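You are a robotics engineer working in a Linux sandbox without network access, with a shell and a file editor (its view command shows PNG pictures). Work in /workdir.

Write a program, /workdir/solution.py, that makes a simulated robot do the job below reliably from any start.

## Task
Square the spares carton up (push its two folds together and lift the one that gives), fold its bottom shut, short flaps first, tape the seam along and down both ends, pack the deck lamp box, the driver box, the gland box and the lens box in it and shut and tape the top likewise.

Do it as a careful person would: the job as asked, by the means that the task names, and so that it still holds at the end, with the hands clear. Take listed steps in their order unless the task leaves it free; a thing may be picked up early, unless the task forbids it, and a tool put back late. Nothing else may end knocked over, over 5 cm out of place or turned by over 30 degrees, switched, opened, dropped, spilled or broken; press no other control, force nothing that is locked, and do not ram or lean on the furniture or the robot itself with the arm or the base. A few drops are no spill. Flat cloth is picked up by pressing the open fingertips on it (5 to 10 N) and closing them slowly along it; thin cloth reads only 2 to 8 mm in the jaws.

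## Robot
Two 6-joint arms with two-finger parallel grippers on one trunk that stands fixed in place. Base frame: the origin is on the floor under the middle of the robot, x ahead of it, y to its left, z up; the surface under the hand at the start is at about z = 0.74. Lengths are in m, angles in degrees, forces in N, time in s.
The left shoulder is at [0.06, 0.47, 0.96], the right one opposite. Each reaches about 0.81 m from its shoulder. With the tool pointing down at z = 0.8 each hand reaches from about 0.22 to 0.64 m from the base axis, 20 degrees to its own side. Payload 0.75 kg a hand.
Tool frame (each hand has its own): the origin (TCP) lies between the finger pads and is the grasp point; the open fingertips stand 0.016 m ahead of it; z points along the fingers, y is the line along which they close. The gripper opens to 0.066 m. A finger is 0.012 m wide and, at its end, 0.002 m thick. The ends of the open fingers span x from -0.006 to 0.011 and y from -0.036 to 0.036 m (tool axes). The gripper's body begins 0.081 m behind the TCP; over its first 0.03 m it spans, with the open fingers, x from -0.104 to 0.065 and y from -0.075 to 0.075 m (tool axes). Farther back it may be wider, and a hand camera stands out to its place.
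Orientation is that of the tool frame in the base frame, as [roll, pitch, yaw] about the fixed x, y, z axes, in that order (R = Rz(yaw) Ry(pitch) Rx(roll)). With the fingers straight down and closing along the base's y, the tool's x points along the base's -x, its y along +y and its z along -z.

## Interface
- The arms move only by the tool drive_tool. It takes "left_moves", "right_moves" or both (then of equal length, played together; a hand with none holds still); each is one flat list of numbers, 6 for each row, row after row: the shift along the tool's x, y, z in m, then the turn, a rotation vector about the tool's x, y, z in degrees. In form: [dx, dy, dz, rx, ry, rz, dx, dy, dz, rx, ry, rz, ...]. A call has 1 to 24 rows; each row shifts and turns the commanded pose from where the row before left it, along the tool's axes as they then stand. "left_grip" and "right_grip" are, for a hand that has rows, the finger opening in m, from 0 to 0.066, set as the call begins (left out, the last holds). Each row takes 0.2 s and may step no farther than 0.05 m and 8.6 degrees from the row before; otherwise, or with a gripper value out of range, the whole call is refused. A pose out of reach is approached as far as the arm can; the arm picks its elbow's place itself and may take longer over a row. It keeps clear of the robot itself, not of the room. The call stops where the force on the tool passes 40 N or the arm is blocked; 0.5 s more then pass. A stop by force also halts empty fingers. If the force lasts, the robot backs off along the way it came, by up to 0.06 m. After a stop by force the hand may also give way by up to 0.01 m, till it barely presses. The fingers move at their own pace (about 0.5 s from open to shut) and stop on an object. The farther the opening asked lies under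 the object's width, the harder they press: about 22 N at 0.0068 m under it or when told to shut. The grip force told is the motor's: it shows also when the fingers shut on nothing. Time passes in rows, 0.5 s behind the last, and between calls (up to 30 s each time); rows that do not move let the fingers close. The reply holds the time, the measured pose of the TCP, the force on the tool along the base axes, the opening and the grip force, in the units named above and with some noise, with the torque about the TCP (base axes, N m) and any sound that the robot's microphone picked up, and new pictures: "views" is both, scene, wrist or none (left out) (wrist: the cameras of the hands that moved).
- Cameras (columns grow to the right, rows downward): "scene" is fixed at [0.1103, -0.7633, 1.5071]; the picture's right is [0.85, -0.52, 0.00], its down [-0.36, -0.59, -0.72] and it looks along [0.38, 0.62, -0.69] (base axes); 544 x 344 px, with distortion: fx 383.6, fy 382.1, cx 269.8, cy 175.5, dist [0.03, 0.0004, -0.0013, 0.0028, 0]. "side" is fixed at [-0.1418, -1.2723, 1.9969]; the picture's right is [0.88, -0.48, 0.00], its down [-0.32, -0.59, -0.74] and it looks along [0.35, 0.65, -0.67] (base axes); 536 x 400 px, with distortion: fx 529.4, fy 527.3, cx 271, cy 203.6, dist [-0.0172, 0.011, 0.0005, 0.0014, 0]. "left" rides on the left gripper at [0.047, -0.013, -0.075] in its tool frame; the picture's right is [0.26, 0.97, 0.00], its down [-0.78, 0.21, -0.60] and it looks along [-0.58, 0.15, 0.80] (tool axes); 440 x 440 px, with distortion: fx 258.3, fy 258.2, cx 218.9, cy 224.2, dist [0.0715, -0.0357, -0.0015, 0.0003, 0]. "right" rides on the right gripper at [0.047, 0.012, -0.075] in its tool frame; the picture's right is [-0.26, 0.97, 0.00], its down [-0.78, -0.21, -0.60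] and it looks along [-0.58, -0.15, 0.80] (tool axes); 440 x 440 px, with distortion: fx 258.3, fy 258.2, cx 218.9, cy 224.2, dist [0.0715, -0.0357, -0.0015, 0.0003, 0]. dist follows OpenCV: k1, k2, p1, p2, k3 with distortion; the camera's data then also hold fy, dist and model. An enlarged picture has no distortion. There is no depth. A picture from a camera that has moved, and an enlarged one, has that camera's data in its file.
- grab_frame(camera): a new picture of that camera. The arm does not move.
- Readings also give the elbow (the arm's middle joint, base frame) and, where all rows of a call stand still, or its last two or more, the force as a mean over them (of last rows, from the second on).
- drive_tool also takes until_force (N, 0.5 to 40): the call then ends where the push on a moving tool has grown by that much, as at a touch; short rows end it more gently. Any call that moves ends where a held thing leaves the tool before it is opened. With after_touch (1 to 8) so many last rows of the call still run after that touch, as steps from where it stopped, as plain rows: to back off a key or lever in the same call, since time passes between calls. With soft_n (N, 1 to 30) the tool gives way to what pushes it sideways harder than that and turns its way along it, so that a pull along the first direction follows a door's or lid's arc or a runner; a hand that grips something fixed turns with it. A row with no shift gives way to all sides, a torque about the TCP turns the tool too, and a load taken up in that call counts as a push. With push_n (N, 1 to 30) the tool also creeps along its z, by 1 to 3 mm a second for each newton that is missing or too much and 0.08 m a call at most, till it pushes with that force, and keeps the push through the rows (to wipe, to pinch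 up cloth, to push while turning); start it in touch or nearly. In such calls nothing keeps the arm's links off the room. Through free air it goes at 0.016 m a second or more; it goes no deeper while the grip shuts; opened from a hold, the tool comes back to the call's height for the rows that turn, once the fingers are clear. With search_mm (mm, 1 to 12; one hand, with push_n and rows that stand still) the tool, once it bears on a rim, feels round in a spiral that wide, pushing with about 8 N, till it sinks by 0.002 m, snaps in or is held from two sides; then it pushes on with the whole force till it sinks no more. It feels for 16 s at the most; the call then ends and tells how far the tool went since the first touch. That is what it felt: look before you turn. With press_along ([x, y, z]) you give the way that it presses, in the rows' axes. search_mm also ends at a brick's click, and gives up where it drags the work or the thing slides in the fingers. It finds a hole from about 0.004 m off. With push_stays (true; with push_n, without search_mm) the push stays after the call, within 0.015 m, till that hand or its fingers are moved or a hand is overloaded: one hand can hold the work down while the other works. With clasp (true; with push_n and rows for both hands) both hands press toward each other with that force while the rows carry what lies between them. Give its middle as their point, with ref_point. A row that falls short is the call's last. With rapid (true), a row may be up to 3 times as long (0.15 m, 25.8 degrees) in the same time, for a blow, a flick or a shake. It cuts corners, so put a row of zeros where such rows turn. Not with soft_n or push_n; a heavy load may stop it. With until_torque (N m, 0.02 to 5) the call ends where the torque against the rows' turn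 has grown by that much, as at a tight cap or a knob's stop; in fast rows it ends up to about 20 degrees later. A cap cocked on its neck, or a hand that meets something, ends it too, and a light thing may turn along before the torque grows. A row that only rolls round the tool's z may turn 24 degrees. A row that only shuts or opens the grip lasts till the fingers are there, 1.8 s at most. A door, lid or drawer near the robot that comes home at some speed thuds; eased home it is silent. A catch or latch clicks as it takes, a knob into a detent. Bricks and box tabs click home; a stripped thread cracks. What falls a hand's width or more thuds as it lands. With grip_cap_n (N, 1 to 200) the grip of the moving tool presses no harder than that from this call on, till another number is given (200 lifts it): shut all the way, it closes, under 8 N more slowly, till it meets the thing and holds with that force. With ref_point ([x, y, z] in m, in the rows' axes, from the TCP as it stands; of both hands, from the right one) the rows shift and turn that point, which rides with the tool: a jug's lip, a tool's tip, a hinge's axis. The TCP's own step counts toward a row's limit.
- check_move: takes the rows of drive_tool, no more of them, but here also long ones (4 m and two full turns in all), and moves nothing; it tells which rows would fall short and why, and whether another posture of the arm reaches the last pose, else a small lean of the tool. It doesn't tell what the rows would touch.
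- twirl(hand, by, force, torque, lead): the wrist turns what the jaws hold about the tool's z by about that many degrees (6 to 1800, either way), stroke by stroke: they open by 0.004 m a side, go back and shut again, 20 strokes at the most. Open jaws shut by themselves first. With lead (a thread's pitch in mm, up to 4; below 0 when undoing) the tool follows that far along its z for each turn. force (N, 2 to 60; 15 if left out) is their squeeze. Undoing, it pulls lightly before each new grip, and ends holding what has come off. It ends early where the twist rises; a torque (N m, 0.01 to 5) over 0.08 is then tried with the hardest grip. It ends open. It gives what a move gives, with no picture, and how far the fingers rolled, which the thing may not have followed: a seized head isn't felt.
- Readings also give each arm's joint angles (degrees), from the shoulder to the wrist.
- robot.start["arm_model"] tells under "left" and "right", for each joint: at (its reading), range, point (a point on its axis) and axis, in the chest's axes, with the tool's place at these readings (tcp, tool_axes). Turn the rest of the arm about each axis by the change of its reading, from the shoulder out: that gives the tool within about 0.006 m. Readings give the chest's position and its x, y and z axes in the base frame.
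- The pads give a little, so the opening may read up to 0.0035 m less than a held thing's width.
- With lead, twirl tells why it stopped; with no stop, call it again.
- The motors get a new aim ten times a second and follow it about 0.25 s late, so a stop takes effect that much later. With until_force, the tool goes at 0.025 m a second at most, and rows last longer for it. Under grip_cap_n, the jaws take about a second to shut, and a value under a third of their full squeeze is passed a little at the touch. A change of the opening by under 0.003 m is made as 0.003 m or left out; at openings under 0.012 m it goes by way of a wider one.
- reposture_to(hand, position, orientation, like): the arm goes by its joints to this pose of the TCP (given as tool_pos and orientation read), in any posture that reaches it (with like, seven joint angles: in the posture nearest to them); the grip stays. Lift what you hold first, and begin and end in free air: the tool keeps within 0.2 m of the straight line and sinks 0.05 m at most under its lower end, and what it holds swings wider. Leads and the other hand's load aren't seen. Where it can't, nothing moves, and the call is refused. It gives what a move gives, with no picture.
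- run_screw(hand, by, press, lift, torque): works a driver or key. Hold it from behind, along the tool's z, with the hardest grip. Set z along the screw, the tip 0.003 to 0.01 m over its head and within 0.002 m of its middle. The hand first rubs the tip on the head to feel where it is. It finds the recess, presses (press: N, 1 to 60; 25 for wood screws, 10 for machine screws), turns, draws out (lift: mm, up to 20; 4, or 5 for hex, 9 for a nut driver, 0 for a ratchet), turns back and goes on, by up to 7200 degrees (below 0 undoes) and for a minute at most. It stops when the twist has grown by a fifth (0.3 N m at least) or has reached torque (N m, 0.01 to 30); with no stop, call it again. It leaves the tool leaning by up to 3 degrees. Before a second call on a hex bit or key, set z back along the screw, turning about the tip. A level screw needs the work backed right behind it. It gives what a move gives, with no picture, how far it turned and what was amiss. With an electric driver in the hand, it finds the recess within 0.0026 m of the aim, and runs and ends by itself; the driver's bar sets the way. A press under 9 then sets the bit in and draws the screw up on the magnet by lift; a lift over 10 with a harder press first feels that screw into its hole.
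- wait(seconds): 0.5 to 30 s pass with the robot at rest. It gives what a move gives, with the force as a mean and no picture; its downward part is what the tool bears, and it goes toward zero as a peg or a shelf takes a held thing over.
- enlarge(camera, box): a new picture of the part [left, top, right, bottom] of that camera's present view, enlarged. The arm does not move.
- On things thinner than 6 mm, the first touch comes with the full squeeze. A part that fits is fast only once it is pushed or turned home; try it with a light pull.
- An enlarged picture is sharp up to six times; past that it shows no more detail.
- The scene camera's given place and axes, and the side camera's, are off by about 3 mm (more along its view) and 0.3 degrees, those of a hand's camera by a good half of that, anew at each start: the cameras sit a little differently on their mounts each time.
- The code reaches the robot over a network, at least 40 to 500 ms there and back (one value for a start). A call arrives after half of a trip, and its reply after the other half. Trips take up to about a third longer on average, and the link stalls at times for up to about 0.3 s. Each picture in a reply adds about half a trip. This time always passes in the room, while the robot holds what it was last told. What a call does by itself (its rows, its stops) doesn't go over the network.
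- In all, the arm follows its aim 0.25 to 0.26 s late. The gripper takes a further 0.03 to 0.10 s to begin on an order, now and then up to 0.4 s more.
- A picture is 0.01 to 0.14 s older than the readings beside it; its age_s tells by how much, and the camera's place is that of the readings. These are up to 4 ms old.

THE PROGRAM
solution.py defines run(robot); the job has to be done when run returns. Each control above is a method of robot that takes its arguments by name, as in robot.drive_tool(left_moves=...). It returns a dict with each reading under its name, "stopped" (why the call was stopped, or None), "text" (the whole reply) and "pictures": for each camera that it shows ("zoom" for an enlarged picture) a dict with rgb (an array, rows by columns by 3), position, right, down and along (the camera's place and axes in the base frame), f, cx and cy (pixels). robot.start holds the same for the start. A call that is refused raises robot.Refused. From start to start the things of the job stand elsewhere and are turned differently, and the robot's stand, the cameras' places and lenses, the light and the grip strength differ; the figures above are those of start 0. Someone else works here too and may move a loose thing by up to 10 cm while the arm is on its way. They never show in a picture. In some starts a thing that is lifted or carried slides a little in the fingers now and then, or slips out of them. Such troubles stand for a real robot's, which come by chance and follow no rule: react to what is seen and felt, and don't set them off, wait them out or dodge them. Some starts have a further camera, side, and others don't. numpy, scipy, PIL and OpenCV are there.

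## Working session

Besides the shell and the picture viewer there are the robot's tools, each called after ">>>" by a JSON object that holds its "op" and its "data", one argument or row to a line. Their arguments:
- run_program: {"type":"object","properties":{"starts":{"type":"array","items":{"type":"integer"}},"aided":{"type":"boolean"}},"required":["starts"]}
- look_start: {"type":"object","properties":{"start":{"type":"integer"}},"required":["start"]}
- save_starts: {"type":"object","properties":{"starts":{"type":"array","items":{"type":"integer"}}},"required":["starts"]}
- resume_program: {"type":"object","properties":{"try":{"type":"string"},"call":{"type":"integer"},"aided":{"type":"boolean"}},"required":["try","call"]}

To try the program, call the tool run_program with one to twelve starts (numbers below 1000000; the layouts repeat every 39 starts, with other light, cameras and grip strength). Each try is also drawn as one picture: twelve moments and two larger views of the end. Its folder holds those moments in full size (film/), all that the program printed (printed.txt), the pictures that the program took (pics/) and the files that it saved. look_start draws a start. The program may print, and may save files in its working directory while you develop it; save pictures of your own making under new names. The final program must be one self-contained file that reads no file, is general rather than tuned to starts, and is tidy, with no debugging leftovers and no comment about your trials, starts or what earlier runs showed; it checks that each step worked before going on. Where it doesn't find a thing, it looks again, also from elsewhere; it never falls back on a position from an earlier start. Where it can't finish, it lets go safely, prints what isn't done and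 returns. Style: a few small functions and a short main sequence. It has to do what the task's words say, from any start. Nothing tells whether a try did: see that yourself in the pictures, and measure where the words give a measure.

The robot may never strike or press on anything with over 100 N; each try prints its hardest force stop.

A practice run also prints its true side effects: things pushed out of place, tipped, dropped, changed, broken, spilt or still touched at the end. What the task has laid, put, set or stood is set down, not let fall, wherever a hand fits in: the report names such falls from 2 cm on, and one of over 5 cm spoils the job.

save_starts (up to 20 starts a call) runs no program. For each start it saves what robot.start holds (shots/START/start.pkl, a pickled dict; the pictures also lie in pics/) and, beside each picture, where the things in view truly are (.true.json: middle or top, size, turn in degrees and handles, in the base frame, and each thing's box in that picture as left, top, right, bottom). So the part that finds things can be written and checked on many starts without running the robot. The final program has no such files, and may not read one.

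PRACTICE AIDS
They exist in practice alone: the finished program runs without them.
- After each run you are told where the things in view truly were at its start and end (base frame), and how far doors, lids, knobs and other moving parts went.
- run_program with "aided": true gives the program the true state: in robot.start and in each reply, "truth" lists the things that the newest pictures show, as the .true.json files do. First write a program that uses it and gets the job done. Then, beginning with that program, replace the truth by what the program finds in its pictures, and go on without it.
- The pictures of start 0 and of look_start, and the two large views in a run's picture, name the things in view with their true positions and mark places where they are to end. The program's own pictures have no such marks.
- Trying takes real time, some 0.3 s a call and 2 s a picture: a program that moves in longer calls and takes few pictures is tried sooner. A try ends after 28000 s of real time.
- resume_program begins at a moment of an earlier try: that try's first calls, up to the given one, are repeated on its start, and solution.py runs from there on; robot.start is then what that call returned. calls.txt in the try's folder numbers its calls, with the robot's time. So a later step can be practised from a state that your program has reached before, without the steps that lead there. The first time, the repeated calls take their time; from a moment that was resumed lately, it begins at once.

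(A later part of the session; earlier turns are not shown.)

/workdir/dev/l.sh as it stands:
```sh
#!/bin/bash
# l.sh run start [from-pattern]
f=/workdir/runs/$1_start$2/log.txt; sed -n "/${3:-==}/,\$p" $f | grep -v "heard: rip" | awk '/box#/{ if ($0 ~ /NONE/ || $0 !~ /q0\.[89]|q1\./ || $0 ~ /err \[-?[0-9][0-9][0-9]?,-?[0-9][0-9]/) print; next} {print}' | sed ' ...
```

```bash
cd /workdir; cat dev/sight.py dev/survey.py dev/aid.py dev/dbg.py
```

```text
# ------------------------------------------------------------------- sight

SPANS = (40, 28, 18, 12, 8, 5, 4)


class View:
    """A picture, its camera, and how far off that camera may be from where it is said to be."""

    def __init__(self, picture):
        self.eye = vec(*picture["position"])
        self.axes = np.column_stack([picture[key] for key in ("right", "down", "along")])
        self.lens = np.array([[picture["f"], 0, picture["cx"]],
                              [0, picture.get("fy", picture["f"]), picture["cy"]], [0, 0, 1]])
        self.dist = vec(*picture.get("dist", [0] * 5))
        self.hand, self.doubt, self.off = None, np.repeat((0.4, 0.003), 3), np.zeros(6)
        self.rgb = cv2.GaussianBlur(picture["rgb"].astype(np.float32), (0, 0), 0.8) + 2
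        red, green, blue = np.log(self.rgb).transpose(2, 0, 1)
        self.tint, self.hue = red - blue, red - 2 * green + blue

    def mount(self, hand, q):
        self.hand, self.q, self.read = hand, q, (self.eye, self.axes)

    def correct(self, errors):
        eye, self.axes = corrected(self.hand, self.q, errors, self.read)
        self.eye, self.off = eye + self.axes @ errors[9:], np.zeros(6)

    def camera(self, off=None):
        off = self.off if off is None else off
        return self.eye + off[3:], spin(off[:3]) @ self.axes

    def pixels(self, points):
        eye, axes = self.camera()
        local = (points - eye) @ axes
        x, y = np.moveaxis(local[..., :2] / np.maximum(local[..., 2:], 1e-3), -1, 0)
        k1, k2, p1, p2, _ = self.dist
        r2 = np.minimum(x * x + y * y, 1.8)
        gain = 1 + k1 * r2 + k2 * r2 * r2
        return (self.lens[0, 2] + self.lens[0, 0] * (x * gain + 2 * p1 * x * y + p2 * (r2 + 2 * x * x)),
                self.lens[1, 2] + self.lens[1, 1] * (y * gain + 2 * p2 * x * y + p1 * (r2 + 2 * y * y)))

    def sample(self, image, points):
        """The image's values where the points appear; NaN outside it."""
        columns, rows = self.pixels(points)
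        return ndimage.map_coordinates(image, [rows, columns], order=1, cval=np.nan)

    def hide(self, panels):
        """Black out what these panels cover."""
        cover = np.zeros(self.tint.shape, np.uint8)
        cv2.fillConvexPoly(cover, cv2.convexHull(np.column_stack(self.pixels(panels.reshape(-1, 3))).astype(np.int32)), 1)
        self.rgb[cover > 0], self.tint[cover > 0], self.hue[cover > 0] = 2, 0, 0

    def card(self):
        """1 on card or tape, 0 on other things, NaN on the dark robot."""
        bright = self.rgb[..., 0] > 90
        counts, levels = np.histogram(self.tint[bright], 60, (0.2, 0.8))
        counts = ndimage.gaussian_filter1d(counts.astype(float), 2)
        level = levels[24 + np.argmax(np.sqrt(counts[24:]) * (1 + np.sqrt(counts[:36])) ** 0.3)]
        share = np.clip((self.tint - level) / 0.2 + 1.1, 0, 1) * (np.abs(self.hue + 0.1) < 0.3)
        return self.unless_robot(share)

    def unless_robot(self, image):
        light, grey = self.rgb.max(2), np.hypot(self.tint, self.hue)
        robot = (light < 45) & (grey < 0.6) | (light < 85) & (grey < 0.25)
        return np.where(ndimage.binary_dilation(ndimage.binary_opening(robot, iterations=3), iterations=2), np.nan, image)

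    def colour(self, tint, hue, least):
        """1 where the picture has more than the least share of this colour."""
        share = (self.tint * tint + self.hue * hue - 1.5 * np.abs(self.tint * hue - self.hue * tint)) / (tint ** 2 + hue ** 2)
        return np.clip((share - least) / 0.15, 0, 1) * (self.rgb.max(2) > 35)

    def thing(self, near, browner=0.5):
        """1 on what is unlike the table around the place, unless it is just somewhat browner, as card is."""
        ring = vec(*near[:2], TABLE) + [radius * heading(az) for radius in (0.07, 0.1, 0.13) for az in range(0, 360, 10)]
        layers = (self.tint, self.hue, np.log(self.rgb.max(2)))
        table = np.array([self.sample(layer, ring) for layer in layers]).T
        table = table[(np.abs(table[:, :2] - (0.3, -0.1)) < 0.17).all(1)]
        if len(table) < 6:
            return np.zeros_like(self.tint)
        tint, hue, light = (layer - level for layer, level in zip(layers, np.median(table, 0)))
        unlike = np.max([tint / browner, -tint / 0.16, np.abs(hue) / 0.22, light / 0.35], 0)
        return self.unless_robot(np.clip(2 * unlike - 1.5, 0, 1))


def panel(corner, one, other):
    return np.array([corner, corner + one, corner + one + other, corner + other])


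def block(middle, axes, size):
    """The six faces of a cuboid."""
    e = (axes * size).T
    return np.array([panel(middle - e.sum(0) / 2 + far * e[i], e[i - 1], e[i - 2])
                     for i in range(3) for far in (0, 1)])


def drum(middle, axes, radius, length):
    """A cylinder about the third axis."""
    return np.concatenate([block(middle, axes @ spin(Z * angle), (2 * radius, 0.398 * radius, length))
                           for angle in np.arange(0, 180, 22.5)])


def hits(panels, eye, rays):
    """For each ray the multiple of it at which it first meets a panel; infinite if it meets none."""
    one, other = panels[:, 1] - panels[:, 0], panels[:, 3] - panels[:, 0]
    inverse = np.linalg.inv(np.stack([one, other, np.cross(one, other)], -1))
    start, along = np.einsum("fij,fj->fi", inverse, eye - panels[:, 0]), np.einsum("fij,nj->nfi", inverse, rays)
    far = -start[:, 2] / np.where(along[..., 2] == 0, 1e-12, along[..., 2])
    at = start[:, :2] + far[..., None] * along[..., :2]
    return np.where((far > 0) & (np.abs(at - 0.5) <= 0.5).all(-1), far, np.inf).min(1)


def edge_points(panels, count=14):
    edges = np.roll(panels, -1, 1) - panels
    points = panels[:, :, None] + edges[:, :, None] * ((np.arange(count) + 0.5) / count)[:, None]
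    return points.reshape(-1, 3), np.repeat(edges.reshape(-1, 3), count, 0)


def match_outline(view, image, panels, span):
    """Where the thing's outline lies in the image, searched within span pixels of the model's."""
    eye, axes = view.camera()
    points, edges = edge_points(panels)
    rays, across = points - eye, np.cross(points - eye, edges)
    length = np.linalg.norm(across, axis=1) / np.linalg.norm(rays, axis=1)
    across /= (length * view.lens[0, 0] + 1e-12)[:, None]
    ahead, behind = (np.isfinite(hits(panels, eye, rays + k * across)) for k in (1, -1))
    index = np.flatnonzero(ahead != behind)
    across = across[index] * np.where(behind[index], 1, -1)[:, None]
    steps = np.arange(-span - 4, span + 5)
    values = view.sample(image, points[index, None] + across[:, None] * steps[:, None])
    windows = np.lib.stride_tricks.sliding_window_view(values, 9, axis=1)
    contrast = np.nan_to_num(windows @ vec(1, 1, 1, 1, 0, -1, -1, -1, -1) / 4)
    best = np.argmax(contrast - 0.3 * np.abs(steps[4:-4]) / span, 1)
    rows = np.arange(len(index))
    found, in_sight = contrast[rows, best] > 0.55, np.isfinite(windows[:, span]).all(1)
    offset = np.nan_to_num(steps[4 + best] + windows[rows, best, 2:7].sum(1) - 2.5)
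    normals = np.cross(rays[index] + across * offset[:, None], edges[index])
    normals /= np.linalg.norm(normals, axis=1, keepdims=True)
    weight = length[index] / np.linalg.norm(rays[index], axis=1)
    good = found & in_sight & (np.abs(offset) < 2.2)
    return index[found], normals[found] @ axes, np.sqrt(weight[found]), weight[good].sum(), weight[in_sight].sum()


def fit(views, images, model, guess, spread, spans=SPANS):
    """Model values, refined with the cameras, whose outline fits the images; and the share of it that does."""
    count, doubts = len(guess), np.concatenate([spread] + [view.doubt for view in views])
    x = np.concatenate([np.zeros(count)] + [view.off / view.doubt for view in views])
    for span in spans:
        panels = model(guess + x[:count] * spread)
        matches = [match_outline(view, image, panels, span) for view, image in zip(views, images)]

        def misfit(x):
            points, parts = edge_points(model(guess + x[:count] * spread))[0], [x]
            for view, off, (index, normals, weight, _, _) in zip(views, (x * doubts)[count:].reshape(-1, 6), matches):
                eye, axes = view.camera(off)
                local = (points[index] - eye) @ axes
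                error = view.lens[0, 0] * (local * normals).sum(1) / np.linalg.norm(local, axis=1)
                parts.append(0.8 * weight * error / (1 + (4 * error / span) ** 2) ** 0.25)
            return np.concatenate(parts)

        x = least_squares(misfit, x, method="lm", max_nfev=5 * (len(x) + 1), diff_step=None).x
        for view, off in zip(views, (x * doubts)[count:].reshape(-1, 6)):
            view.off = off
    good, in_sight = np.sum([match[3:] for match in matches], 0)
    return guess + x[:count] * spread, good / (in_sight + 0.2)


# ------------------------------------------------------------------ survey

LONG, SHORT, TALL, FLAP = 0.22, 0.15, 0.102, 0.076
ERROR_SIZES = vec(0.9, 0.6, 0.6, 2.7, 2.7, 2.7, 0.005, 0.005, 0.003, 0.0018, 0.0018, 0.0018)


def flat_model(place):
    """The flat carton; its place is that of the middle of its lower long wall."""
    middle, f, u = vec(*place[:2], TABLE), heading(place[2]), heading(place[2] + 90)
    return np.array([panel(middle - half * f + start * u + low * Z, 2 * half * f, length * u + rise * Z)
                     for half, start, low, length, rise in (
                         (0.127, -0.108, 0.002, 0.216, 0), (0.123, -0.036, 0.0105, 0.142, -0.005),
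                         (0.127, -0.258, 0.011, 0.216, 0.002), (0.123, -0.256, 0.006, 0.142, -0.005),
                         (0.05, -0.261, 0.007, 0.372, -0.003))])


def flat_middle(place):
    return vec(*place[:2], TABLE) - 0.075 * heading(place[2] + 90)


def plan(views, images, height, cell, low=(0.05, -0.9), high=(0.8, 0.45)):
    """The images as seen from above on a level, and the places of the cells."""
    places = np.stack(np.meshgrid(*[np.arange(a, b, cell) for a, b in zip(low, high)], TABLE + height), -1)[:, :, 0]
    values = np.array([view.sample(image, places) for view, image in zip(views, images)])
    known = np.isfinite(values).sum(0)
    return np.where(known, np.nansum(values, 0) / np.maximum(known, 1), np.nan), places


def find_patch(seen, places, size, yaws):
    """Middle and turn of the rectangle that best fits what is seen from above."""
    cell = places[0, 1, 0] - places[0, 0, 0]
    half = int(0.8 * max(size) / cell)
    x, y = np.meshgrid(*[np.arange(-half, half + 1) * cell] * 2)
    best = (-np.inf,)
    for yaw in yaws:
        beyond = np.maximum(np.abs(x * cos(yaw) + y * sin(yaw)) - size[0] / 2,
                            np.abs(y * cos(yaw) - x * sin(yaw)) - size[1] / 2)
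        kernel = (beyond < 0) * 2.0 - (beyond < 0.2 * min(size))
        score = cv2.filter2D(np.nan_to_num(seen - 0.5), -1, kernel / (beyond < 0).sum())
        best = max(best, (score.max(), *places.reshape(-1, 3)[score.argmax()][:2], yaw))
    return vec(*best[1:])


def spot_flat(views):
    rough = find_patch(*plan(views, [view.card() for view in views], 0.01, 0.01), (0.25, 0.37), range(-48, 60, 6))
    return rough + 0.075 * heading(rough[2] + 90)


def viewing_pose(hand, target, az, el, roll, distance):
    """Tool pose from which the hand's camera sees the target, above the fingers, from that direction."""
    sight = vec(-0.7, -0.15 * MIRROR[hand], 0.7)
    axes = aim(az, el, roll) @ spin(unit(np.cross(sight, Z)) * np.degrees(np.arccos(unit(sight)[2])))
    return target - axes @ (unit(sight) * distance + vec(0.047, 0.012 * MIRROR[hand], -0.075)), axes


def nearest_viewing_pose(hand, target, az, el, distance):
    """The pose with the most similar view that the arm reaches with ease."""
    def reached(change):
        pose = viewing_pose(hand, target, az + change[0], el + change[1], 0, distance + change[2] / 400)
        return pose if stretch(hand, pose) < REACH - 0.015 and best_posture(hand, [pose])[0] > 5 else None

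    changes = sorted(itertools.product(range(-60, 61, 10), range(-24, 13, 6), range(-16, 81, 16)), key=norm)
    for pose in filter(None, map(reached, changes)):
        return pose
    raise Failed(f"a place is out of the {hand} camera's sight")


def viewpoints(hand, target, count):
    """Poses in free air that see the target with the wrist in the most different postures."""
    options = []
    for turn, el, roll, distance in itertools.product((-50, -25, 0, 25, 50), (42, 58, 75), range(-135, 225, 45),
                                                      (0.36, 0.44, 0.52)):
        pose = viewing_pose(hand, target, azimuth(target - SHOULDER[hand]) + turn, el, roll, distance)
        wrist = pose[0] - HAND * pose[1][:, 2]
        room, q = best_posture(hand, [pose])
        if room > 10 and abs(q[4]) > 20 and min(pose[0][2] + 0.06, wrist[2]) > 0.99 and 0.22 < pose[0][0] < 0.47 > wrist[0]:
            options.append((np.r_[q, distance * 500, el], pose))
    chosen = [min(options, key=lambda o: o[0][6] - o[0][7])]
    while len(chosen) < count:
        chosen.append(max(options, key=lambda o: min(norm((o[0] - c[0])[3:6] * (1, 1.5, 0.7)) for c in chosen)
                          - 0.6 * o[0][6] + o[0][7]))
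    return [pose for _, pose in sorted(chosen, key=lambda o: o[0][5])]


def arm_errors(views, place):
    """Errors of both arms, and the flat carton's place, that make the views fitted to it agree."""
    middle, sizes = flat_middle(place), np.concatenate([ERROR_SIZES, ERROR_SIZES, (0.05, 0.05, 10)])
    seen = [view.camera() for view in views]

    def misfit(x):
        values, parts = x * sizes, [x]
        for view, (eye, axes) in zip(views, seen):
            view.correct(values[:12] if view.hand == "left" else values[12:24])
            turn = view.axes @ axes.T
            error = np.concatenate([turn_of(turn @ spin(-Z * values[26])) / 0.6,
                                    (view.eye + turn @ (middle - eye) - flat_middle(place + values[24:])) / 0.0015])
            parts.append(error / (1 + error @ error / 12) ** 0.25)
        return np.concatenate(parts)

    x = least_squares(misfit, np.zeros(27)).x
    agreeing = np.linalg.norm(misfit(x)[27:].reshape(-1, 6), axis=1) < 5
    return (x * sizes)[:12], (x * sizes)[12:24], place + (x * sizes)[24:], agreeing


def loose_fit(view, place):
    """Fit a view of an uncalibrated hand to the flat carton."""
    view.doubt, image, tries = np.repeat((4, 0.02), 3), view.card(), []
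    for guess in (place, spot_flat([view])):
        eye, axes = view.camera(np.zeros(6))
        turn = spin(Z * (place[2] - guess[2]))
        shift = flat_middle(place) + turn @ (eye - flat_middle(guess)) - eye
        view.off = np.concatenate([turn_of(turn), shift])
        tries.append((fit([view], [image], flat_model, place, np.full(3, 1e-6))[1] - 0.01 * len(tries), view.off))
    quality, view.off = max(tries, key=lambda t: t[0])
    view.doubt = np.repeat((0.5, 0.002), 3)
    return quality


def calibrate(rig):
    """Find the flat carton and, from pictures of it, how far the arms truly are from their readings."""
    for hand in HANDS:
        rig.reposture(hand, HOME[hand])
    for _ in range(3):
        rig.reposture("right", viewing_pose("right", vec(0.38, -0.28, TABLE), 20, 66, 0, 0.47))
        views = [rig.look("right"), rig.look("scene")]
        place, views = spot_flat(views), []
        for hand in ("right", "left"):
            for pose in viewpoints(hand, flat_middle(place), 6):
                rig.reposture(hand, pose)
                views.append(rig.look(hand))
            rig.reposture(hand, HOME[hand])
        good = [view for view in views if loose_fit(view, place) > 0.85]
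        *errors, place, agreeing = arm_errors(good, place)
        if all(sum(view.hand == hand for view in itertools.compress(good, agreeing)) >= 4 for hand in HANDS):
            for hand, values in zip(HANDS, errors):
                rig.arms[hand].errors = values
                rig.arms[hand].reset(rig.reading)
            return place
    raise Failed("the flat carton wasn't found")
def true_carton(b,stance):
    l,r=vec(*b.T['left wall']['centre']),vec(*b.T['right wall']['centre'])
    return Carton(stance,*(l+r)[:2]/2,azimuth(l-r))
def gun_truth(b,G0):
    t=b.T['red tape gun']; c=vec(*t['centre']); hp=vec(*t['handles'][0])
    mk=lambda w: G0@spin(Y*w[1])@spin(vec(w[0],0,w[2]))
    def res(w):
        G=mk(w)
        return np.r_[(c+G@vec(-0.0935,-0.017,0)-hp)/0.0007,(np.degrees(np.arccos(np.clip(G[2,2],-1,1)))-t['tilt'])/0.4,wrap(azimuth(G[:,0])-t['yaw'])*np.hypot(*G[:2,0])/0.4,w/(1.5,60,3)]
    return c,mk(least_squares(res,np.ones(3)).x)
Q=[0]; RIG=[None]
def wrapf(name):
    def deco(g):
        f=globals()[name]
        globals()[name]=lambda *a,**k:g(f,*a,**k)
    return deco
def safe(f):
    try: return f()
    except Exception as e: return ''
@wrapf('best_fit')
def _(f,*a,**k):
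    r=f(*a,**k); Q[0]=r[1]; return r
@wrapf('spot_box')
def _(f,n,v,*a):
    p=f(n,v,*a); b=RIG[0]; t=b.T.get(n)
    log('  box#%d'%b.n,n[:4],'hover' if a and a[0] is not None else '',*(('NONE',t and t['centre']) if p is None else (mm(p[:2]),'%.0f'%p[2],'q%.2f'%Q[0],safe(lambda:'err %s %.0f t%d'%(mm(p[:2]-t['centre'][:2]),wrap(p[2]-t['yaw']-(90 if n=='gland box' else 0),90 if 'lamp' in n else 180),t['tilt'])))))
    return p
@wrapf('spot_gun')
def _(f,v,*a):
    p=f(v,*a); b=RIG[0]; t=b.T.get('red tape gun')
    log('  gun#%d'%b.n,'hover' if a and a[0] is not None else '',*(('NONE q%.2f'%Q[0],t and t['centre']) if p is None else (mm(p[:2]),'%.0f'%p[2],'q%.2f'%Q[0],safe(lambda:'err %s %.0f'%(mm(p[:2]-t['centre'][:2]),wrap(p[2]-t['yaw']))))))
    if p is None and a and t and LENIENT: return vec(*t['centre'][:2],t['yaw'])
    return p
def tell_grip(g): z=g[1][:,2]; return '%s el%.0f'%(mm(g[0]),np.degrees(np.arctan2(-z[2],z[0])))
@wrapf('see_held_gun')
def _(f,b,c):
    try: g=f(b,c)
    except Failed:
        if not LENIENT: raise
        g=None
    if 'red tape gun' not in b.T: log('  held#%d'%b.n,tell_grip(g),'q%.2f'%Q[0]); return g
    p,R=b.at('right'); cc,G=gun_truth(b,R@GUN_GRASP[1].T); t=(G.T@(p-cc),G.T@R); rol=lambda g:R@g[1].T@(ROLLER-g[0])
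    log('  held#%d'%b.n,g and tell_grip(g),'q%.2f'%Q[0],'true',tell_grip(t),g and mm(np.array([c.along,c.across,Z])@(rol(g)-rol(t))),'w%.1f'%(b.width('right')*1e3))
    return t if LENIENT and (g is None or norm(rol(g)-rol(t))>0.015) else g
@wrapf('see_flat')
def _(f,b,c):
    c=f(b,c); t=b.T.get('spares carton')
    log('  flat#%d'%b.n,mm(c.place[:2]),'%.1f'%c.az,'q%.2f'%Q[0],safe(lambda:'err %s %.1f'%(mm(c.place[:2]-t['centre'][:2]),wrap(c.az-t['yaw']-180)))); return c
@wrapf('see_carton')
def _(f,b,*e):
    c=f(b,*e); t=safe(lambda:true_carton(b,c.stance))
    log('  carton#%d'%b.n,c.stance,mm(c.place[:2]),'%.1f'%c.az,np.round(c.flaps if c.stance%2 else c.shear).astype(int),'q%.2f'%Q[0],t and 'err %s %.1f'%(mm(c.place[:2]-t.place[:2]),c.az-t.az),state(dict(truth=b.T.values())).split(' c[')[0]); return c
@wrapf('is_taped')
def _(f,c):
    r=f(c); log('  taped',r,np.round(c.shares,2)); return r
@wrapf('tried')
def _(f,b,step,*a):
    log(' >#%d t%.0f'%(b.n,b.reading['t']),getattr(step,'__name__','carry'),*[x for x in a if isinstance(x,str)]); return f(b,step,*a)
@wrapf('clear_hands')
def _(f,b): log('  CLEAR',sys.exc_info()[1]); return f(b)
@wrapf('tape_second_end')
def _(f,b,r):
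    f(b,r); log('  ends',b.heard[-40:])
_nudge=Roller.nudge
def _n2(s,along=0.0,height=0.0):
    r=_nudge(s,along,height); NUD.append('%.0f/%.0f%s%s'%(s.row[0]*1e3,s.row[1]*1e3,'r' if r else '',' w%.1f'%(s.rig.width('right')*1e3) if s.rig.width('right')>0.0223 else '')); return r
Roller.nudge=_n2; NUD=[]
@wrapf('return_gun')
def _(f,b): log('  nudges',', '.join(NUD)); NUD.clear(); return f(b)
LENIENT=False
def cur(b): return Carton(*b.mem['c'])
def keep(b,c): b.mem['c']=(c.stance,*c.place,c.shear,*c.flaps)
def s_cal(b):
    p=calibrate(b); t=b.T.get('spares carton'); keep(b,Carton(LYING,*p+(0,0,90),-90))
    log('  flat',mm(p[:2]),safe(lambda:'err %s %.1f'%(mm(p[:2]-t['centre'][:2]),p[2]-t['yaw']-90)))
def PL(b): return Places(b.mem['edge'])
def s_park(b): b.mem['edge']=find_table_edge(b); log('  edge %.3f'%b.mem['edge']); park_boxes(b,PL(b))
def stage(f,*a):
    def s(b): keep(b,f(b,cur(b),*[getattr(PL(b),n) if n else PL(b) for n in a]))
    s.__name__=f.__name__; return s
@wrapf('boxes_inside')
def _(f,b,c):
    r=f(b,c); log('  inside#%d'%b.n,len(r),np.round(list(b.shares.values()),3)); return r
def s_packed(b):
    c=true_carton(b,UPRIGHT)
    for m in BOXES:
        d=vec(*b.T[m]['centre'])-c.at(0,0,0); log('   ',m[:4],mm((d@c.along,d@c.across,d[2])),round(wrap(b.T[m]['yaw']-c.az,90)),b.T[m]['tilt'])
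ALL=[s_cal,s_park,stage(open_up,'squaring'),stage(turn_over,'bottom_up'),stage(bring,'taping'),stage(fold_shut,'taping'),stage(tape,'taping'),
     stage(turn_over,'on_side','upright'),stage(bring,'packing'),stage(pack_boxes,''),lambda b:safe(lambda:s_packed(b)),stage(bring,'taping'),stage(fold_shut,'taping'),stage(tape,'taping')]


# ---- DEV
import glob, json, pickle, copy, os, sys, traceback
np.set_printoptions(precision=3,suppress=True,linewidth=170)
_log=open('log.txt','w')
def log(*a):
    _log.write(' '.join(str(x) for x in a)+'\n'); _log.flush()
def truth(r):
    return {t['name'].replace('spares carton ',''):t for t in r.get('truth',[])}
def state(r):
    T=truth(r); o=[]
    for k,v in sorted(T.items()):
        if 'now' in v and abs(v['now'])>2 and k!='back wall' and not (k=='left wall' and 'right wall' in T): o.append('%s %.0f'%(''.join(w[0] for w in k.split()),v['now']))
    c=T.get('spares carton')
    return '| '+' '.join(o)+(' c%s y%d t%d'%(str(c['centre']).replace(' ',''),c['yaw'],c['tilt']) if c else '')
def mm(v): return str(np.round(np.array(v)*1e3).astype(int).tolist()).replace(' ','')
class Dev(Rig):
    quiet=True; tag=''
    def __init__(s,robot):
        super().__init__(robot); s.hist=[]; s.T={}; s.mem={}; s.n=0; s.used=[]
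        r=s.reading
        if r['t']>0:
            best=None
            for f in sorted(glob.glob('../*/hist.pkl'))[::-1][:60]:
                for e in pickle.load(open(f,'rb')):
                    d=abs(e['t']-r['t'])*0.01+sum(np.abs(np.array(r[h+'_tool_pos'])-e[h]).sum() for h in HANDS)
                    if best is None or d<=best[0]+1e-9 and (f==best[2] or d<best[0]-1e-9): best=(d,e,f)
            e=best[1]; log('resumed %.4f'%best[0],best[2],'call',e['n']); s.mem=e['mem']; s.T=e['T']; s.n=e['n']
            for h in HANDS: s.arms[h].__dict__.update(e['arms'][h])
        s.note()
    def note(s):
        r=s.reading; s.T.update(truth(r))
        s.hist.append(copy.deepcopy(dict(t=r['t'],n=s.n,left=r['left_tool_pos'],right=r['right_tool_pos'],used=s.used,q={h:np.delete(r[h+'_joint angles'],2) for h in HANDS},F={h:r[h+'_ft_force']+r[h+'_ft_torque'] for h in HANDS},arms={h:s.arms[h].__dict__ for h in HANDS},mem=s.mem,T=s.T)))
    def flush(s): pickle.dump(s.hist,open('hist.pkl','wb'))
    def call(s,name,**k):
        try: r=super().call(name,**k)
        except s.robot.Refused as e: 'no way' in str(e) or log('   ! refused',str(e)[:160]); raise
        s.n+=1; s.T.update(truth(r))
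        for l in r['text'].split('\n'):
            if 'reach' in l or 'sound' in l or 'hear' in l and l.replace('rip','').replace('snap','').strip(' ,')!='heard:': log('   ! #%d'%s.n,l[:150])
        if name=='wait': s.note()
        return r
    def tell(s,hands,what=''):
        r=s.reading; s.used=list(hands); s.note()
        if not s.quiet or r['stopped']: log('#%d%s'%(s.n,what),*['%s%s e%s F%s%s'%(h[0].upper(),mm(s.at(h)[0]),mm(s.at(h)[0]-s.goal(h)[0]),mm(s.force(h)/1e3),'' if s.width(h)>0.065 else ' w%.0f'%(s.width(h)*1e3)) for h in hands],(r['stopped'] or '')[:170],state(r))
    def move(s,**k):
        for h in HANDS:
            if h in k:
                m=leeway(h,[s.goal(h)]+(k[h] if isinstance(k[h],list) else [k[h]]),s.arms[h].q)
                if m<2: log('   ! leeway',h,m)
        try: super().move(**k)
        finally: s.tell([h for h in HANDS if h in k])
    def swing(s,hand,q):
        try: super().swing(hand,q)
        finally:
            if s.hist[-1]['n']!=s.n: s.tell([hand],' jump')
        d=joints_in(s.reading,hand)+s.arms[hand].errors[:6]-q
        if np.abs(d).max()>5: log('   ! swing off',d.round())
    def look(s,camera):
        r=s.robot.grab_frame(camera=camera); s.T.update(truth(r)); s.n+=1
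        v=View(r['pictures'][camera]); q=None
        if camera in HANDS: q=joints_in(s.reading,camera); v.mount(camera,q); v.correct(s.arms[camera].errors)
        pickle.dump(dict(cam=camera,pic=r['pictures'][camera],q=q,errors=None if q is None else s.arms[camera].errors,T=s.T,n=s.n,mem=s.mem,tag=s.tag,hands={h:s.at(h) for h in HANDS}),open('look%03d.pkl'%s.n,'wb'))
        return v
    def sv(s,n,r,c='zoom'):
        p=r['pictures'][c]
        cv2.imwrite(n+'.png', p['rgb'][:,:,::-1])
        json.dump({k:(v.tolist() if hasattr(v,'tolist') else v) for k,v in p.items() if k!='rgb'},open(n+'.json','w'))
    def snap(s,n,cam):
        r=s.robot.grab_frame(camera=cam); s.n+=1; s.sv(n,r,cam); s.T.update(truth(r)); return r
    def zoom(s,n,cam,P,half=0.2):
        c=s.mem.get(cam) if cam in ('scene','side') else None
        if c is None:
            c=s.robot.grab_frame(camera=cam)['pictures'][cam]; s.n+=1
            if cam in ('scene','side'): s.mem[cam]={**c,'rgb':np.zeros(c['rgb'].shape[:2]+(0,))}
        d=np.array(P,float)-c['position']; z=d@c['along']
        u,v=c['cx']+c['f']*(d@c['right'])/z, c['cy']+c['f']*(d@c['down'])/z
        H,W=c['rgb'].shape[:2]; half=min(half*c['f']/norm(d),W/2); hh=half*H/W
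        u=min(max(u,half),W-half); v=min(max(v,hh),H-hh)
        r=s.robot.enlarge(camera=cam,box=[int(u-half),int(v-hh),int(u+half),int(v+hh)]); s.n+=1; s.sv(n,r); s.T.update(truth(r)); return r
def stages(robot,*fs):
    b=RIG[0]=Dev(robot)
    try:
        for f in fs:
            b.tag=f.__name__; log('==',f.__name__,'after call',b.n,'t',b.reading['t']); f(b); b.note(); b.flush()
    except Exception: log(*[l.strip()[:110] for l in traceback.format_exc().split('\n') if l[:4]!='    '][2:])
    b.flush()
```

```bash
cd /workdir; for s in 0 13; do echo "#### $s"; dev/l.sh 076 $s tape; done
```

```text
#### 0
== tape after call 214 t 337.1
 >#214 t337 take_gun
  gun#216  [459,-642] 19 q0.90 err [-1,-3] -1
  gun#218 hover [464,-642] 19 q0.74 err [4,-3] -1
 >#223 t356 lay_tape
  held#229 [-42,-18,-7] el84 q0.47 true [-44,-11,-7] el85 [-7,3,-4] w22.0
  held#234 [-44,-18,-10] el101 q0.40 true [-44,-10,-7] el97 [-9,-16,-1] w22.0
  CLEAR the tape didn't take
  nudges -127/-46, -124/-46, -121/-46, -118/-46, -115/-46, -112/-46, -109/-46, -106/-46, -103/-46, -100/-46
  carton#267 1 [358,-101] 117.6 [88 88 90 90] q0.86 err [11,-3] -0.3 | bbf 53 fbf 53 lbf 88 rbf 88 rw 89
  taped False [1. 0. 0.]
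 >#267 t434 take_gun
  gun#269  [459,-646] 19 q0.89 err [-1,-3] -0
  gun#271 hover [464,-646] 19 q0.74 err [4,-3] -0
 >#275 t452 lay_tape
  held#281 [-42,-18,-5] el83 q0.56 true [-44,-10,-5] el84 [-8,5,-5] w22.0
  held#286 [-42,-18,-8] el101 q0.42 true [-42,-10,-4] el97 [-9,-16,-2] w22.0
  CLEAR the tape didn't take
  nudges -127/-46, -124/-46, -121/-46, -118/-46, -115/-46, -112/-46, -109/-46, -106/-46, -103/-46, -100/-46
  carton#319 1 [351,-90] 116.3 [88 88 90 90] q0.86 err [11,-3] -0.6 | bbf 53 fbf 53 lbf 88 rbf 88 rw 89
  taped False [1. 0. 0.]
 >#319 t528 take_gun
  gun#321  [458,-647] 18 q0.90 err [0,-3] -1
  gun#323 hover [461,-646] 18 q0.73 err [3,-2] -1
 >#327 t546 lay_tape
  held#333 [-42,-18,-4] el79 q0.40 true [-43,-10,-6] el80 [-9,6,-5] w22.0
  held#338 [-43,-18,-10] el104 q0.38 true [-40,-10,-3] el98 [-12,-26,2] w22.0
  CLEAR the tape didn't take
  nudges -127/-46, -124/-46, -121/-46, -118/-46, -115/-46, -112/-46, -109/-46, -106/-46, -103/-46, -100/-46
  carton#371 1 [346,-79] 116.2 [88 88 90 90] q0.86 err [10,-4] -0.7 | bbf 53 fbf 53 lbf 88 rbf 88 rw 89
  taped False [1. 0. 0.]
 >#371 t625 carry
  carton#381 1 [366,-113] 119.0 [86 88 90 90] q0.86 err [10,-5] -0.4 | bbf 53 fbf 53 lbf 88 rbf 88 rw 90
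 >#381 t640 take_gun
  gun#383  [456,-646] 18 q0.90 err [-1,-3] -1
  gun#385 hover [461,-646] 18 q0.75 err [4,-3] -1
 >#389 t658 lay_tape
  held#395 [-42,-18,-6] el84 q0.46 true [-44,-10,-6] el85 [-7,3,-3] w22.0
  held#400 [-42,-18,-9] el99 q0.42 true [-41,-10,-5] el96 [-8,-14,-3] w22.0
  CLEAR the tape didn't take
  nudges -127/-46, -124/-46, -121/-46, -118/-46, -115/-46, -112/-46, -109/-46, -106/-46, -103/-46, -100/-46
  carton#433 1 [359,-101] 118.3 [88 88 90 90] q0.87 err [10,-3] -0.6 | bbf 53 fbf 53 lbf 88 rbf 88 rw 90
  taped False [1. 0. 0.]
 >#433 t735 take_gun
  gun#435  [457,-645] 18 q0.90 err [0,-2] -1
  gun#437 hover [461,-646] 18 q0.73 err [4,-3] -1
 >#442 t754 lay_tape
  held#448 [-42,-18,-5] el86 q0.46 true [-43,-10,-4] el87 [-8,2,-5] w22.0
  held#453 [-41,-18,-6] el95 q0.59 true [-42,-10,-4] el94 [-6,-6,-3] w22.0
  ends heard: snap
  nudges -127/-46, -124/-46, -121/-46, -118/-46, -115/-46r, -99/7, -99/-5r, 100/-13 w24.0, 94/-13r w24.9, 88/-13 w25.5
  carton#495 1 [360,-103] 118.2 [88 88 90 90] q0.89 err [11,-5] -0.7 | bbf 90 fbf 90 lbf 90 rbf 90 rw 90
  taped False [1. 1. 0.]
s tape <run_path>.Failed: the seam couldn't be taped 
#### 13
== tape after call 217 t 384.4
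 >#217 t384 take_gun
  gun#219  [492,-528] 9 q0.90 err [-9,-6] -1
  gun#221 hover [495,-528] 10 q0.74 err [-6,-6] -0
 >#226 t406 lay_tape
  held#233 [-43,-18,-6] el102 q0.56 true [-40,-16,3] el100 [-1,-15,-3] w21.8
  ends heard: snap
  nudges -127/-46, -124/-46, -121/-46, -118/-46, -115/-46, -112/-46r, -97/7, -97/-2, 100/-13 w25.2, 94/-13 w26.0
  carton#277 1 [383,-100] 119.6 [85 88 90 90] q0.87 err [-2,-6] -0.7 | bbf 90 fbf 90 lbf 90 rbf 90 rw 90
  taped False [0.76 1.   0.38]
 >#277 t516 take_gun
  gun#279  [493,-532] 9 q0.90 err [-8,-6] -1
  gun#281 hover [495,-532] 9 q0.73 err [-6,-6] -1
 >#285 t537 lay_tape
  held#292 [-45,-18,-5] el108 q0.39 true [-42,-16,7] el105 [-2,-22,0] w21.8
  CLEAR the tape didn't take
  nudges -127/-46, -124/-46, -121/-46, -118/-46, -115/-46, -112/-46, -109/-46, -106/-46, -103/-46, -100/-46
  carton#325 1 [378,-90] 119.8 [86 88 90 90] q0.89 err [-1,-6] -0.8 | bbf 90 fbf 90 lbf 90 rbf 90 rw 90
  taped False [0.76 1.   0.38]
 >#325 t616 take_gun
  gun#327  [498,-531] 9 q0.90 err [-9,-6] -1
  gun#329 hover [500,-531] 9 q0.74 err [-7,-6] -1
 >#333 t637 lay_tape
  held#340 [-44,-18,-6] el102 q0.58 true [-40,-16,3] el101 [0,-13,-3] w21.8
#364 R[247,170,926] e[0,0,0] F[0,-2,-3] w24 stopped in row 1 (right hand): the arm was blocked;  | bbf 90 fbf 90 lbf 90 rbf 90 rw 90 c[0.313,-0.124,0.866] y-59 t90
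  CLEAR a move was cut short (stopped in row 1 (right hand): the arm was blocked; )
   ! leeway left -360
  nudges -127/-46, -124/-46, -121/-46, -118/-46, -115/-46, -112/-46r, -98/8, -98/-2
  carton#381 1 [382,-96] 122.0 [86 88 90 90] q0.89 err [0,-6] -0.4 | bbf 90 fbf 90 lbf 90 rbf 90 rw 90
  taped False [0.76 1.   0.  ]
 >#381 t740 take_gun
  gun#383  [493,-532] 9 q0.90 err [-9,-6] -1
  gun#385 hover [496,-532] 9 q0.72 err [-6,-6] -1
 >#389 t761 lay_tape
  held#396 [-44,-18,-6] el102 q0.60 true [-40,-16,3] el101 [1,-12,-2] w21.8
  ends heard: snap
  nudges -127/-46, -124/-46, -121/-46, -118/-46, -115/-46, -112/-46r, -98/7, -98/-2, 100/-13 w24.4, 94/-13 w25.2
  carton#438 1 [382,-98] 122.0 [86 88 90 90] q0.88 err [-1,-6] -0.7 | bbf 90 fbf 90 lbf 90 rbf 90 rw 90
  taped False [0.76 1.   0.  ]
 >#438 t868 take_gun
  gun#440  [494,-532] 9 q0.89 err [-9,-6] -1
  gun#442 hover [496,-532] 9 q0.73 err [-7,-6] -1
 >#446 t889 lay_tape
  held#453 [-43,-18,-5] el101 q0.61 true [-40,-16,3] el100 [-1,-14,-3] w21.8
  ends heard: snap
  nudges -127/-46, -124/-46, -121/-46, -118/-46, -115/-46, -112/-46r, -98/7, -98/-2, 100/-13 w24.2, 94/-13 w25.2
  carton#497 1 [382,-99] 122.1 [86 88 90 90] q0.88 err [-1,-6] -0.9 | bbf 90 fbf 90 lbf 90 rbf 90 rw 90
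  taped False [0.76 1.   0.12]
s tape <run_path>.Failed: the seam couldn't be taped 
```

```bash
cd /workdir; for s in 14 26 38; do echo "#### $s"; dev/l.sh 076 $s "== tape"; done; cat dev/looks.py dev/lab.py; cat /tmp/h.py
```

```text
#### 14
== tape after call 182 t 325.4
 >#182 t325 take_gun
  gun#184  [515,-570] 31 q0.89 err [-5,1] -0
  gun#186 hover [516,-572] 31 q0.76 err [-4,-1] -0
 >#191 t347 lay_tape
  held#197 [-47,-18,-5] el103 q0.52 true [-41,-21,0] el102 [5,-11,-1] w21.8
  ends heard: snap
  nudges -127/-46, -124/-46, -121/-46, -118/-46, -115/-46r, -99/7, -99/-3, -50/-5, 100/-13r w24.1, 94/-13 w24.8, 88/-13 w25.8
  carton#242 1 [355,-97] 121.2 [86 85 51 54] q0.86 err [0,4] 0.1 | bbf 53 fbf 53 lbf 89 rbf 89 rw 92
  taped False [1.   0.75 0.  ]
 >#242 t457 take_gun
  gun#244  [516,-574] 30 q0.89 err [-6,1] -0
  gun#246 hover [518,-576] 30 q0.78 err [-4,-1] -0
#250 R[493,-611,902] e[0,0,0] F[1,0,-1] w23 stopped in row 11 (right hand): the held thing left the tool;  | bbf 53 fbf 53 lbf 89 lw 92 rbf 89 c[0.291,-0.144,0.866] y-59 t90
  CLEAR a move was cut short (stopped in row 11 (right hand): the held thing left the tool; )
  nudges 
   ! #263 right hand out of reach, approached as far as the arm can: row 1 (row 1: the arm can't take that pose from this posture; short by 0.0 m and 4.0 degree
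take_gun move move play check <run_path>.Failed: a move was cut short (stopped in row 11 (right hand): the held thing left the tool; the com  During handling of the above exception, another exception occurred:  Traceback (most rec
#### 26
== tape after call 182 t 356.4
 >#182 t356 take_gun
  gun#184  [410,-575] 7 q0.90 err [3,0] -1
  gun#186 hover [410,-573] 8 q0.78 err [3,2] -0
 >#190 t382 lay_tape
  held#196 [-44,-18,-10] el98 q0.65 true [-44,-15,-10] el98 [-3,0,-3] w21.9
  ends heard: snap
  nudges -127/-46, -124/-46, -121/-46, -118/-46r, -102/7, -102/-2r, -50/-6, 100/-13 w25.6
  carton#238 1 [326,-108] 113.2 [88 88 90 90] q0.83 err [6,-1] -0.8 | bbf 90 fbf 90 lbf 90 rbf 90 rw 90
  taped True [1.   0.88 0.88]
  gun#240  [410,-576] 6 q0.88 err [3,1] -1
== turn_over after call 240 t 498.5
 >#240 t498 tumble
  carton#253 2 [358,-59] 90.4 0 q0.94 err [8,0] -0.6 | bbf 90 fbf 90 lbf 90 rbf 90 rw 90
 >#253 t536 tumble
  carton#266 3 [342,-36] 92.4 [ 9  5 -1  1] q0.90 err [7,2] -0.4 | bbf 90 fbf 90 lbf 90 rbf 90 rw 90
== bring after call 266 t 570.8
 >#266 t571 slide
  carton#275 3 [334,32] 100.5 [6 6 0 1] q0.92 err [6,0] -0.3 | bbf 90 fbf 90 lbf 90 rbf 90 rw 90
== pack_boxes after call 275 t 587.3
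 >#278 t594 pack lens box
  box#293 deck  [443,288] 85 q0.79 err [-3,2] -6 t0
 >#293 t622 pack deck lamp box
 >#306 t650 pack gland box
 >#319 t676 pack driver box
  inside#333 4 [0.045 0.062 0.087 0.064]
  carton#336 3 [338,37] 100.1 [ 6  4 -1  2] q0.94 err [6,1] -0.5 | bbf 90 fbf 90 lbf 90 rbf 90 rw 90
== <lambda> after call 336 t 706.2
    lens [79,30,20] -2 0
    deck [28,42,27] -2 6
    glan [22,-33,22] 0 5
    driv [-38,30,22] 0 0
== bring after call 336 t 706.2
 >#336 t706 slide
  carton#345 3 [314,-124] 112.2 [4 5 0 0] q0.88 err [6,-1] -0.1 | bbf 90 fbf 90 lbf 90 rbf 90 rw 90
== fold_shut after call 345 t 724.4
 >#345 t724 fold_short_flaps
  carton#355 3 [317,-124] 112.0 [85 85 -2 -1] q0.91 err [9,-1] -0.2 | bbf 90 fbf 90 lbf 90 ltf 86 rbf 90 rtf 85 rw 90
 >#355 t749 fold_long_flaps
  carton#375 3 [319,-121] 111.6 [84 85 54 51] q0.95 err [7,0] -0.5 | bbf 90 btf 49 fbf 90 ftf 53 lbf 90 ltf 87 rbf 90 rtf 87 rw 90
== tape after call 375 t 788.5
 >#375 t788 take_gun
  gun#377  [410,-576] 6 q0.89 err [3,1] -1
  gun#379 hover [410,-575] 6 q0.77 err [3,2] -1
 >#384 t814 lay_tape
  held#390 [-45,-18,-9] el95 q0.60 true [-41,-15,-11] el95 [-1,2,-6] w21.9
  ends heard: snap
  nudges -127/-46, -124/-46, -121/-46, -118/-46, -115/-46r, -98/7, -98/-4r, -50/-8, 100/-13 w23.6, 94/-13r w24.1, 88/-13 w24.9, 82/-13 w25.8
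   ! swing off [-1.  0. -1.  5.  1. -6.]
  carton#436 3 [319,-121] 111.7 [88 88 90 90] q0.92 err [6,0] -0.6 | bbf 90 btf 90 fbf 90 ftf 90 lbf 90 ltf 90 rbf 90 rtf 90 rw 90
  taped True [1. 1. 1.]
  gun#438  [407,-578] 5 q0.88 err [3,1] -1
#### 38
== tape after call 226 t 367.9
 >#226 t368 take_gun
  gun#228  [351,-685] 9 q0.80 err [-3,1] -1
  gun#230 hover [353,-688] 9 q0.76 err [-1,-2] -1
 >#235 t387 lay_tape
  held#241 [-44,-18,-8] el76 q0.37 true [-41,-14,-6] el78 [-1,5,-3] w22.0
  held#246 [-43,-18,-8] el95 q0.35 true [-37,-15,-6] el96 [3,1,-5] w22.0
  ends heard: snap
  nudges -127/-46, -124/-46, -121/-46, -118/-46, -115/-46, -112/-46r, -96/7, -96/-6r, -96/-8, 100/-13 w25.1, 94/-13 w25.7
  carton#291 1 [312,-115] 112.8 [88 88 90 90] q0.88 err [1,-3] -0.7 | bbf 90 fbf 90 lbf 90 rbf 90 rw 90
  taped True [1. 1. 1.]
  gun#293  [344,-691] 8 q0.78 err [-2,1] -1
== turn_over after call 293 t 502.2
 >#293 t502 tumble
  carton#306 2 [354,-61] 93.8 0 q0.96 err [2,-3] -0.6 | bbf 90 fbf 90 lbf 90 rbf 90 rw 90
 >#306 t533 tumble
  carton#319 3 [339,-42] 94.4 [0 5 1 3] q0.93 err [1,-3] -0.8 | bbf 90 fbf 90 lbf 90 rbf 90 rw 90
== bring after call 319 t 564.5
 >#319 t564 slide
  carton#328 3 [333,34] 100.0 [7 5 0 4] q0.97 err [1,-2] -0.6 | bbf 90 fbf 90 lbf 90 rbf 90 rw 90
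== pack_boxes after call 328 t 578.8
 >#331 t583 pack lens box
 >#345 t607 pack deck lamp box
 >#359 t631 pack gland box
 >#374 t654 pack driver box
  inside#388 4 [0.019 0.066 0.08  0.064]
  carton#391 3 [333,34] 100.0 [ 7  4 -2  3] q0.97 err [0,-3] -0.6 | bbf 90 fbf 90 lbf 90 rbf 90 rw 90
== <lambda> after call 391 t 678.9
    lens [77,30,20] -2 0
    deck [26,41,27] -2 6
    glan [20,-29,22] -1 5
    driv [-38,29,22] -1 0
== bring after call 391 t 678.9
 >#391 t679 slide
  carton#400 3 [316,-127] 111.9 [ 3  5 -2  1] q0.93 err [0,-3] -0.4 | bbf 90 fbf 90 lbf 90 rbf 90 rw 90
== fold_shut after call 400 t 694.1
 >#400 t694 fold_short_flaps
  carton#410 3 [319,-129] 111.9 [85 85 -3  1] q0.95 err [3,-3] -0.7 | bbf 90 fbf 90 lbf 90 ltf 83 rbf 90 rtf 84 rw 90
 >#410 t716 fold_long_flaps
  carton#432 3 [320,-127] 112.1 [85 85 53 53] q0.96 err [1,-3] -0.8 | bbf 90 btf 51 fbf 90 ftf 52 lbf 90 ltf 87 rbf 90 rtf 87 rw 90
== tape after call 432 t 751.2
 >#432 t751 take_gun
  gun#434  [344,-691] 8 q0.80 err [-2,1] -1
  gun#436 hover [347,-693] 8 q0.74 err [1,-1] -1
 >#441 t770 lay_tape
  held#447 [-46,-18,-8] el78 q0.54 true [-42,-15,-5] el80 [1,3,-2] w22.0
  held#452 [-43,-18,-8] el96 q0.36 true [-38,-15,-5] el96 [3,-1,-3] w22.0
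  ends heard: snap, rip, snap
  nudges -127/-46, -124/-46, -121/-46, -118/-46, -115/-46, -112/-46r, -97/7, -97/-5, -50/-8, 100/-13 w25.3, 94/-13r w26.4
  carton#495 3 [314,-114] 112.6 [88 88 90 90] q0.92 err [1,-3] -0.6 | bbf 90 btf 90 fbf 90 ftf 90 lbf 90 ltf 90 rbf 90 rtf 90 rw 90
  taped True [1. 1. 1.]
  gun#497  [341,-693] 7 q0.84 err [-1,1] -1
import sys,pickle,glob,cv2,numpy as np
exec(open('/workdir/dev/lab.py').read().replace("import sys,pickle,json,glob","import json"))
d=sys.argv[1]; d=sorted(glob.glob('/workdir/runs/*'))[-1] if d=='-' else '/workdir/runs/'+d
fs=sorted(glob.glob(d+'/look*.pkl'))
if len(sys.argv)==2: print([(f[-7:-4],pickle.load(open(f,'rb'))['cam'][0]) for f in fs]); sys.exit()
sheet([pickle.load(open(d+'/look%03d.pkl'%int(n),'rb'))['pic']['rgb'][:,:,::-1].copy() for n in sys.argv[4:]],int(sys.argv[2]),float(sys.argv[3]))
import sys,pickle,json,glob
exec(open('/workdir/dev/core.py').read()); exec(open('/workdir/dev/sight.py').read()); exec(open('/workdir/dev/survey.py').read()); sys.path.insert(0,'/workdir/dev'); from lay import things
np.set_printoptions(precision=3,suppress=True,linewidth=170)
def draw(view,panels,col=(0,255,0),im=None):
    if im is None: im=np.clip(view.rgb[:,:,::-1],0,255).astype(np.uint8).copy()
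    u,v=view.pixels(edge_points(panels,40)[0])
    for a,b in zip(u,v):
        if 0<=a<im.shape[1]-1 and 0<=b<im.shape[0]-1: im[int(round(b)),int(round(a))]=col
    return im
def sheet(ims,cols,sc=1,f='/workdir/pics/t.png'):
    ims=[cv2.resize(i,None,fx=sc,fy=sc,interpolation=cv2.INTER_AREA) for i in ims]
    H=max(i.shape[0] for i in ims);W=max(i.shape[1] for i in ims)
    ims=[cv2.copyMakeBorder(i,0,H-i.shape[0],0,W-i.shape[1],0) for i in ims]
    while len(ims)%cols: ims.append(ims[0]*0)
    cv2.imwrite(f,np.vstack([np.hstack(ims[i:i+cols]) for i in range(0,len(ims),cols)]))
for _f in ('things','find'): exec(open('/workdir/dev/%s.py'%_f).read())
def look(run,n):
    d=pickle.load(open('/workdir/runs/%s/look%03d.pkl'%(run,n),'rb')); v=View(d['pic'])
    if d['q'] is not None: v.mount(d['cam'],d['q']); v.correct(d['errors'])
    return v,d
def mm(v): return str(np.round(np.array(v)*1e3).astype(int).tolist()).replace(' ','')
def logged(pat,runs='0[7-9]*'):
    import re
    for f in sorted(glob.glob('/workdir/runs/%s/log.txt'%runs)):
        for l in open(f):
            m=re.search(pat+r'#(\d+)',l)
            if m: yield f.split('/')[-2],int(m.group(1)),l.strip()
import sys,pickle,numpy as np
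exec(open('/workdir/dev/lab.py').read())
H=pickle.load(open('/workdir/runs/'+sys.argv[1]+'/hist.pkl','rb'))
a,b=int(sys.argv[2]),int(sys.argv[3]); I=lambda v,s=1:str(np.round(np.array(v)*s).astype(int).tolist()).replace(' ','')
last=None
for e in H:
    if a<=e['n']<=b and e['n']!=last:
        last=e['n']; o=[]
        for h in e['used']:
            A=e['arms'][h]; p=corrected(h,e['q'][h],A['errors'],(np.array(e[h]),np.eye(3)))[0]
            o.append('%s%s e%s F%s'%(h[0].upper(),I(p,1e3),I(p-A['goal'][0],1e3),I(e['F'][h][:3])))
        for n in sys.argv[4:]:
            for k,t in e['T'].items():
                if k.startswith(n): o.append('%s%s%s'%(''.join(w[0] for w in k.split()),I(t['centre'],1e3),' %.0f'%t['now'] if 'now' in t else ' y%d t%d'%(t['yaw'],t['tilt'])))
        print(e['n'],'%.0f'%e['t'],*o)
```

```bash
cd /workdir; ls runs/076_start0 | head -20; python3 dev/looks.py 076_start0 4 0.9 494 495 234 453 && cp pics/t.png pics/t0.png;  python3 dev/looks.py 076_start13 4 0.9 276 277 496 497 && cp pics/t.png pics/t13.png; python3 -c "
import cv2,numpy as np
cv2.imwrite('pics/t.png',np.vstack([cv2.imread('pics/t0.png'),cv2.imread('pics/t13.png')]))"
```

```text
calls.txt
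film
film.png
hist.pkl
log.txt
look004.pkl
look005.pkl
look007.pkl
look009.pkl
look011.pkl
look013.pkl
look015.pkl
look017.pkl
look020.pkl
look022.pkl
look024.pkl
look026.pkl
look028.pkl
look030.pkl
look033.pkl
```

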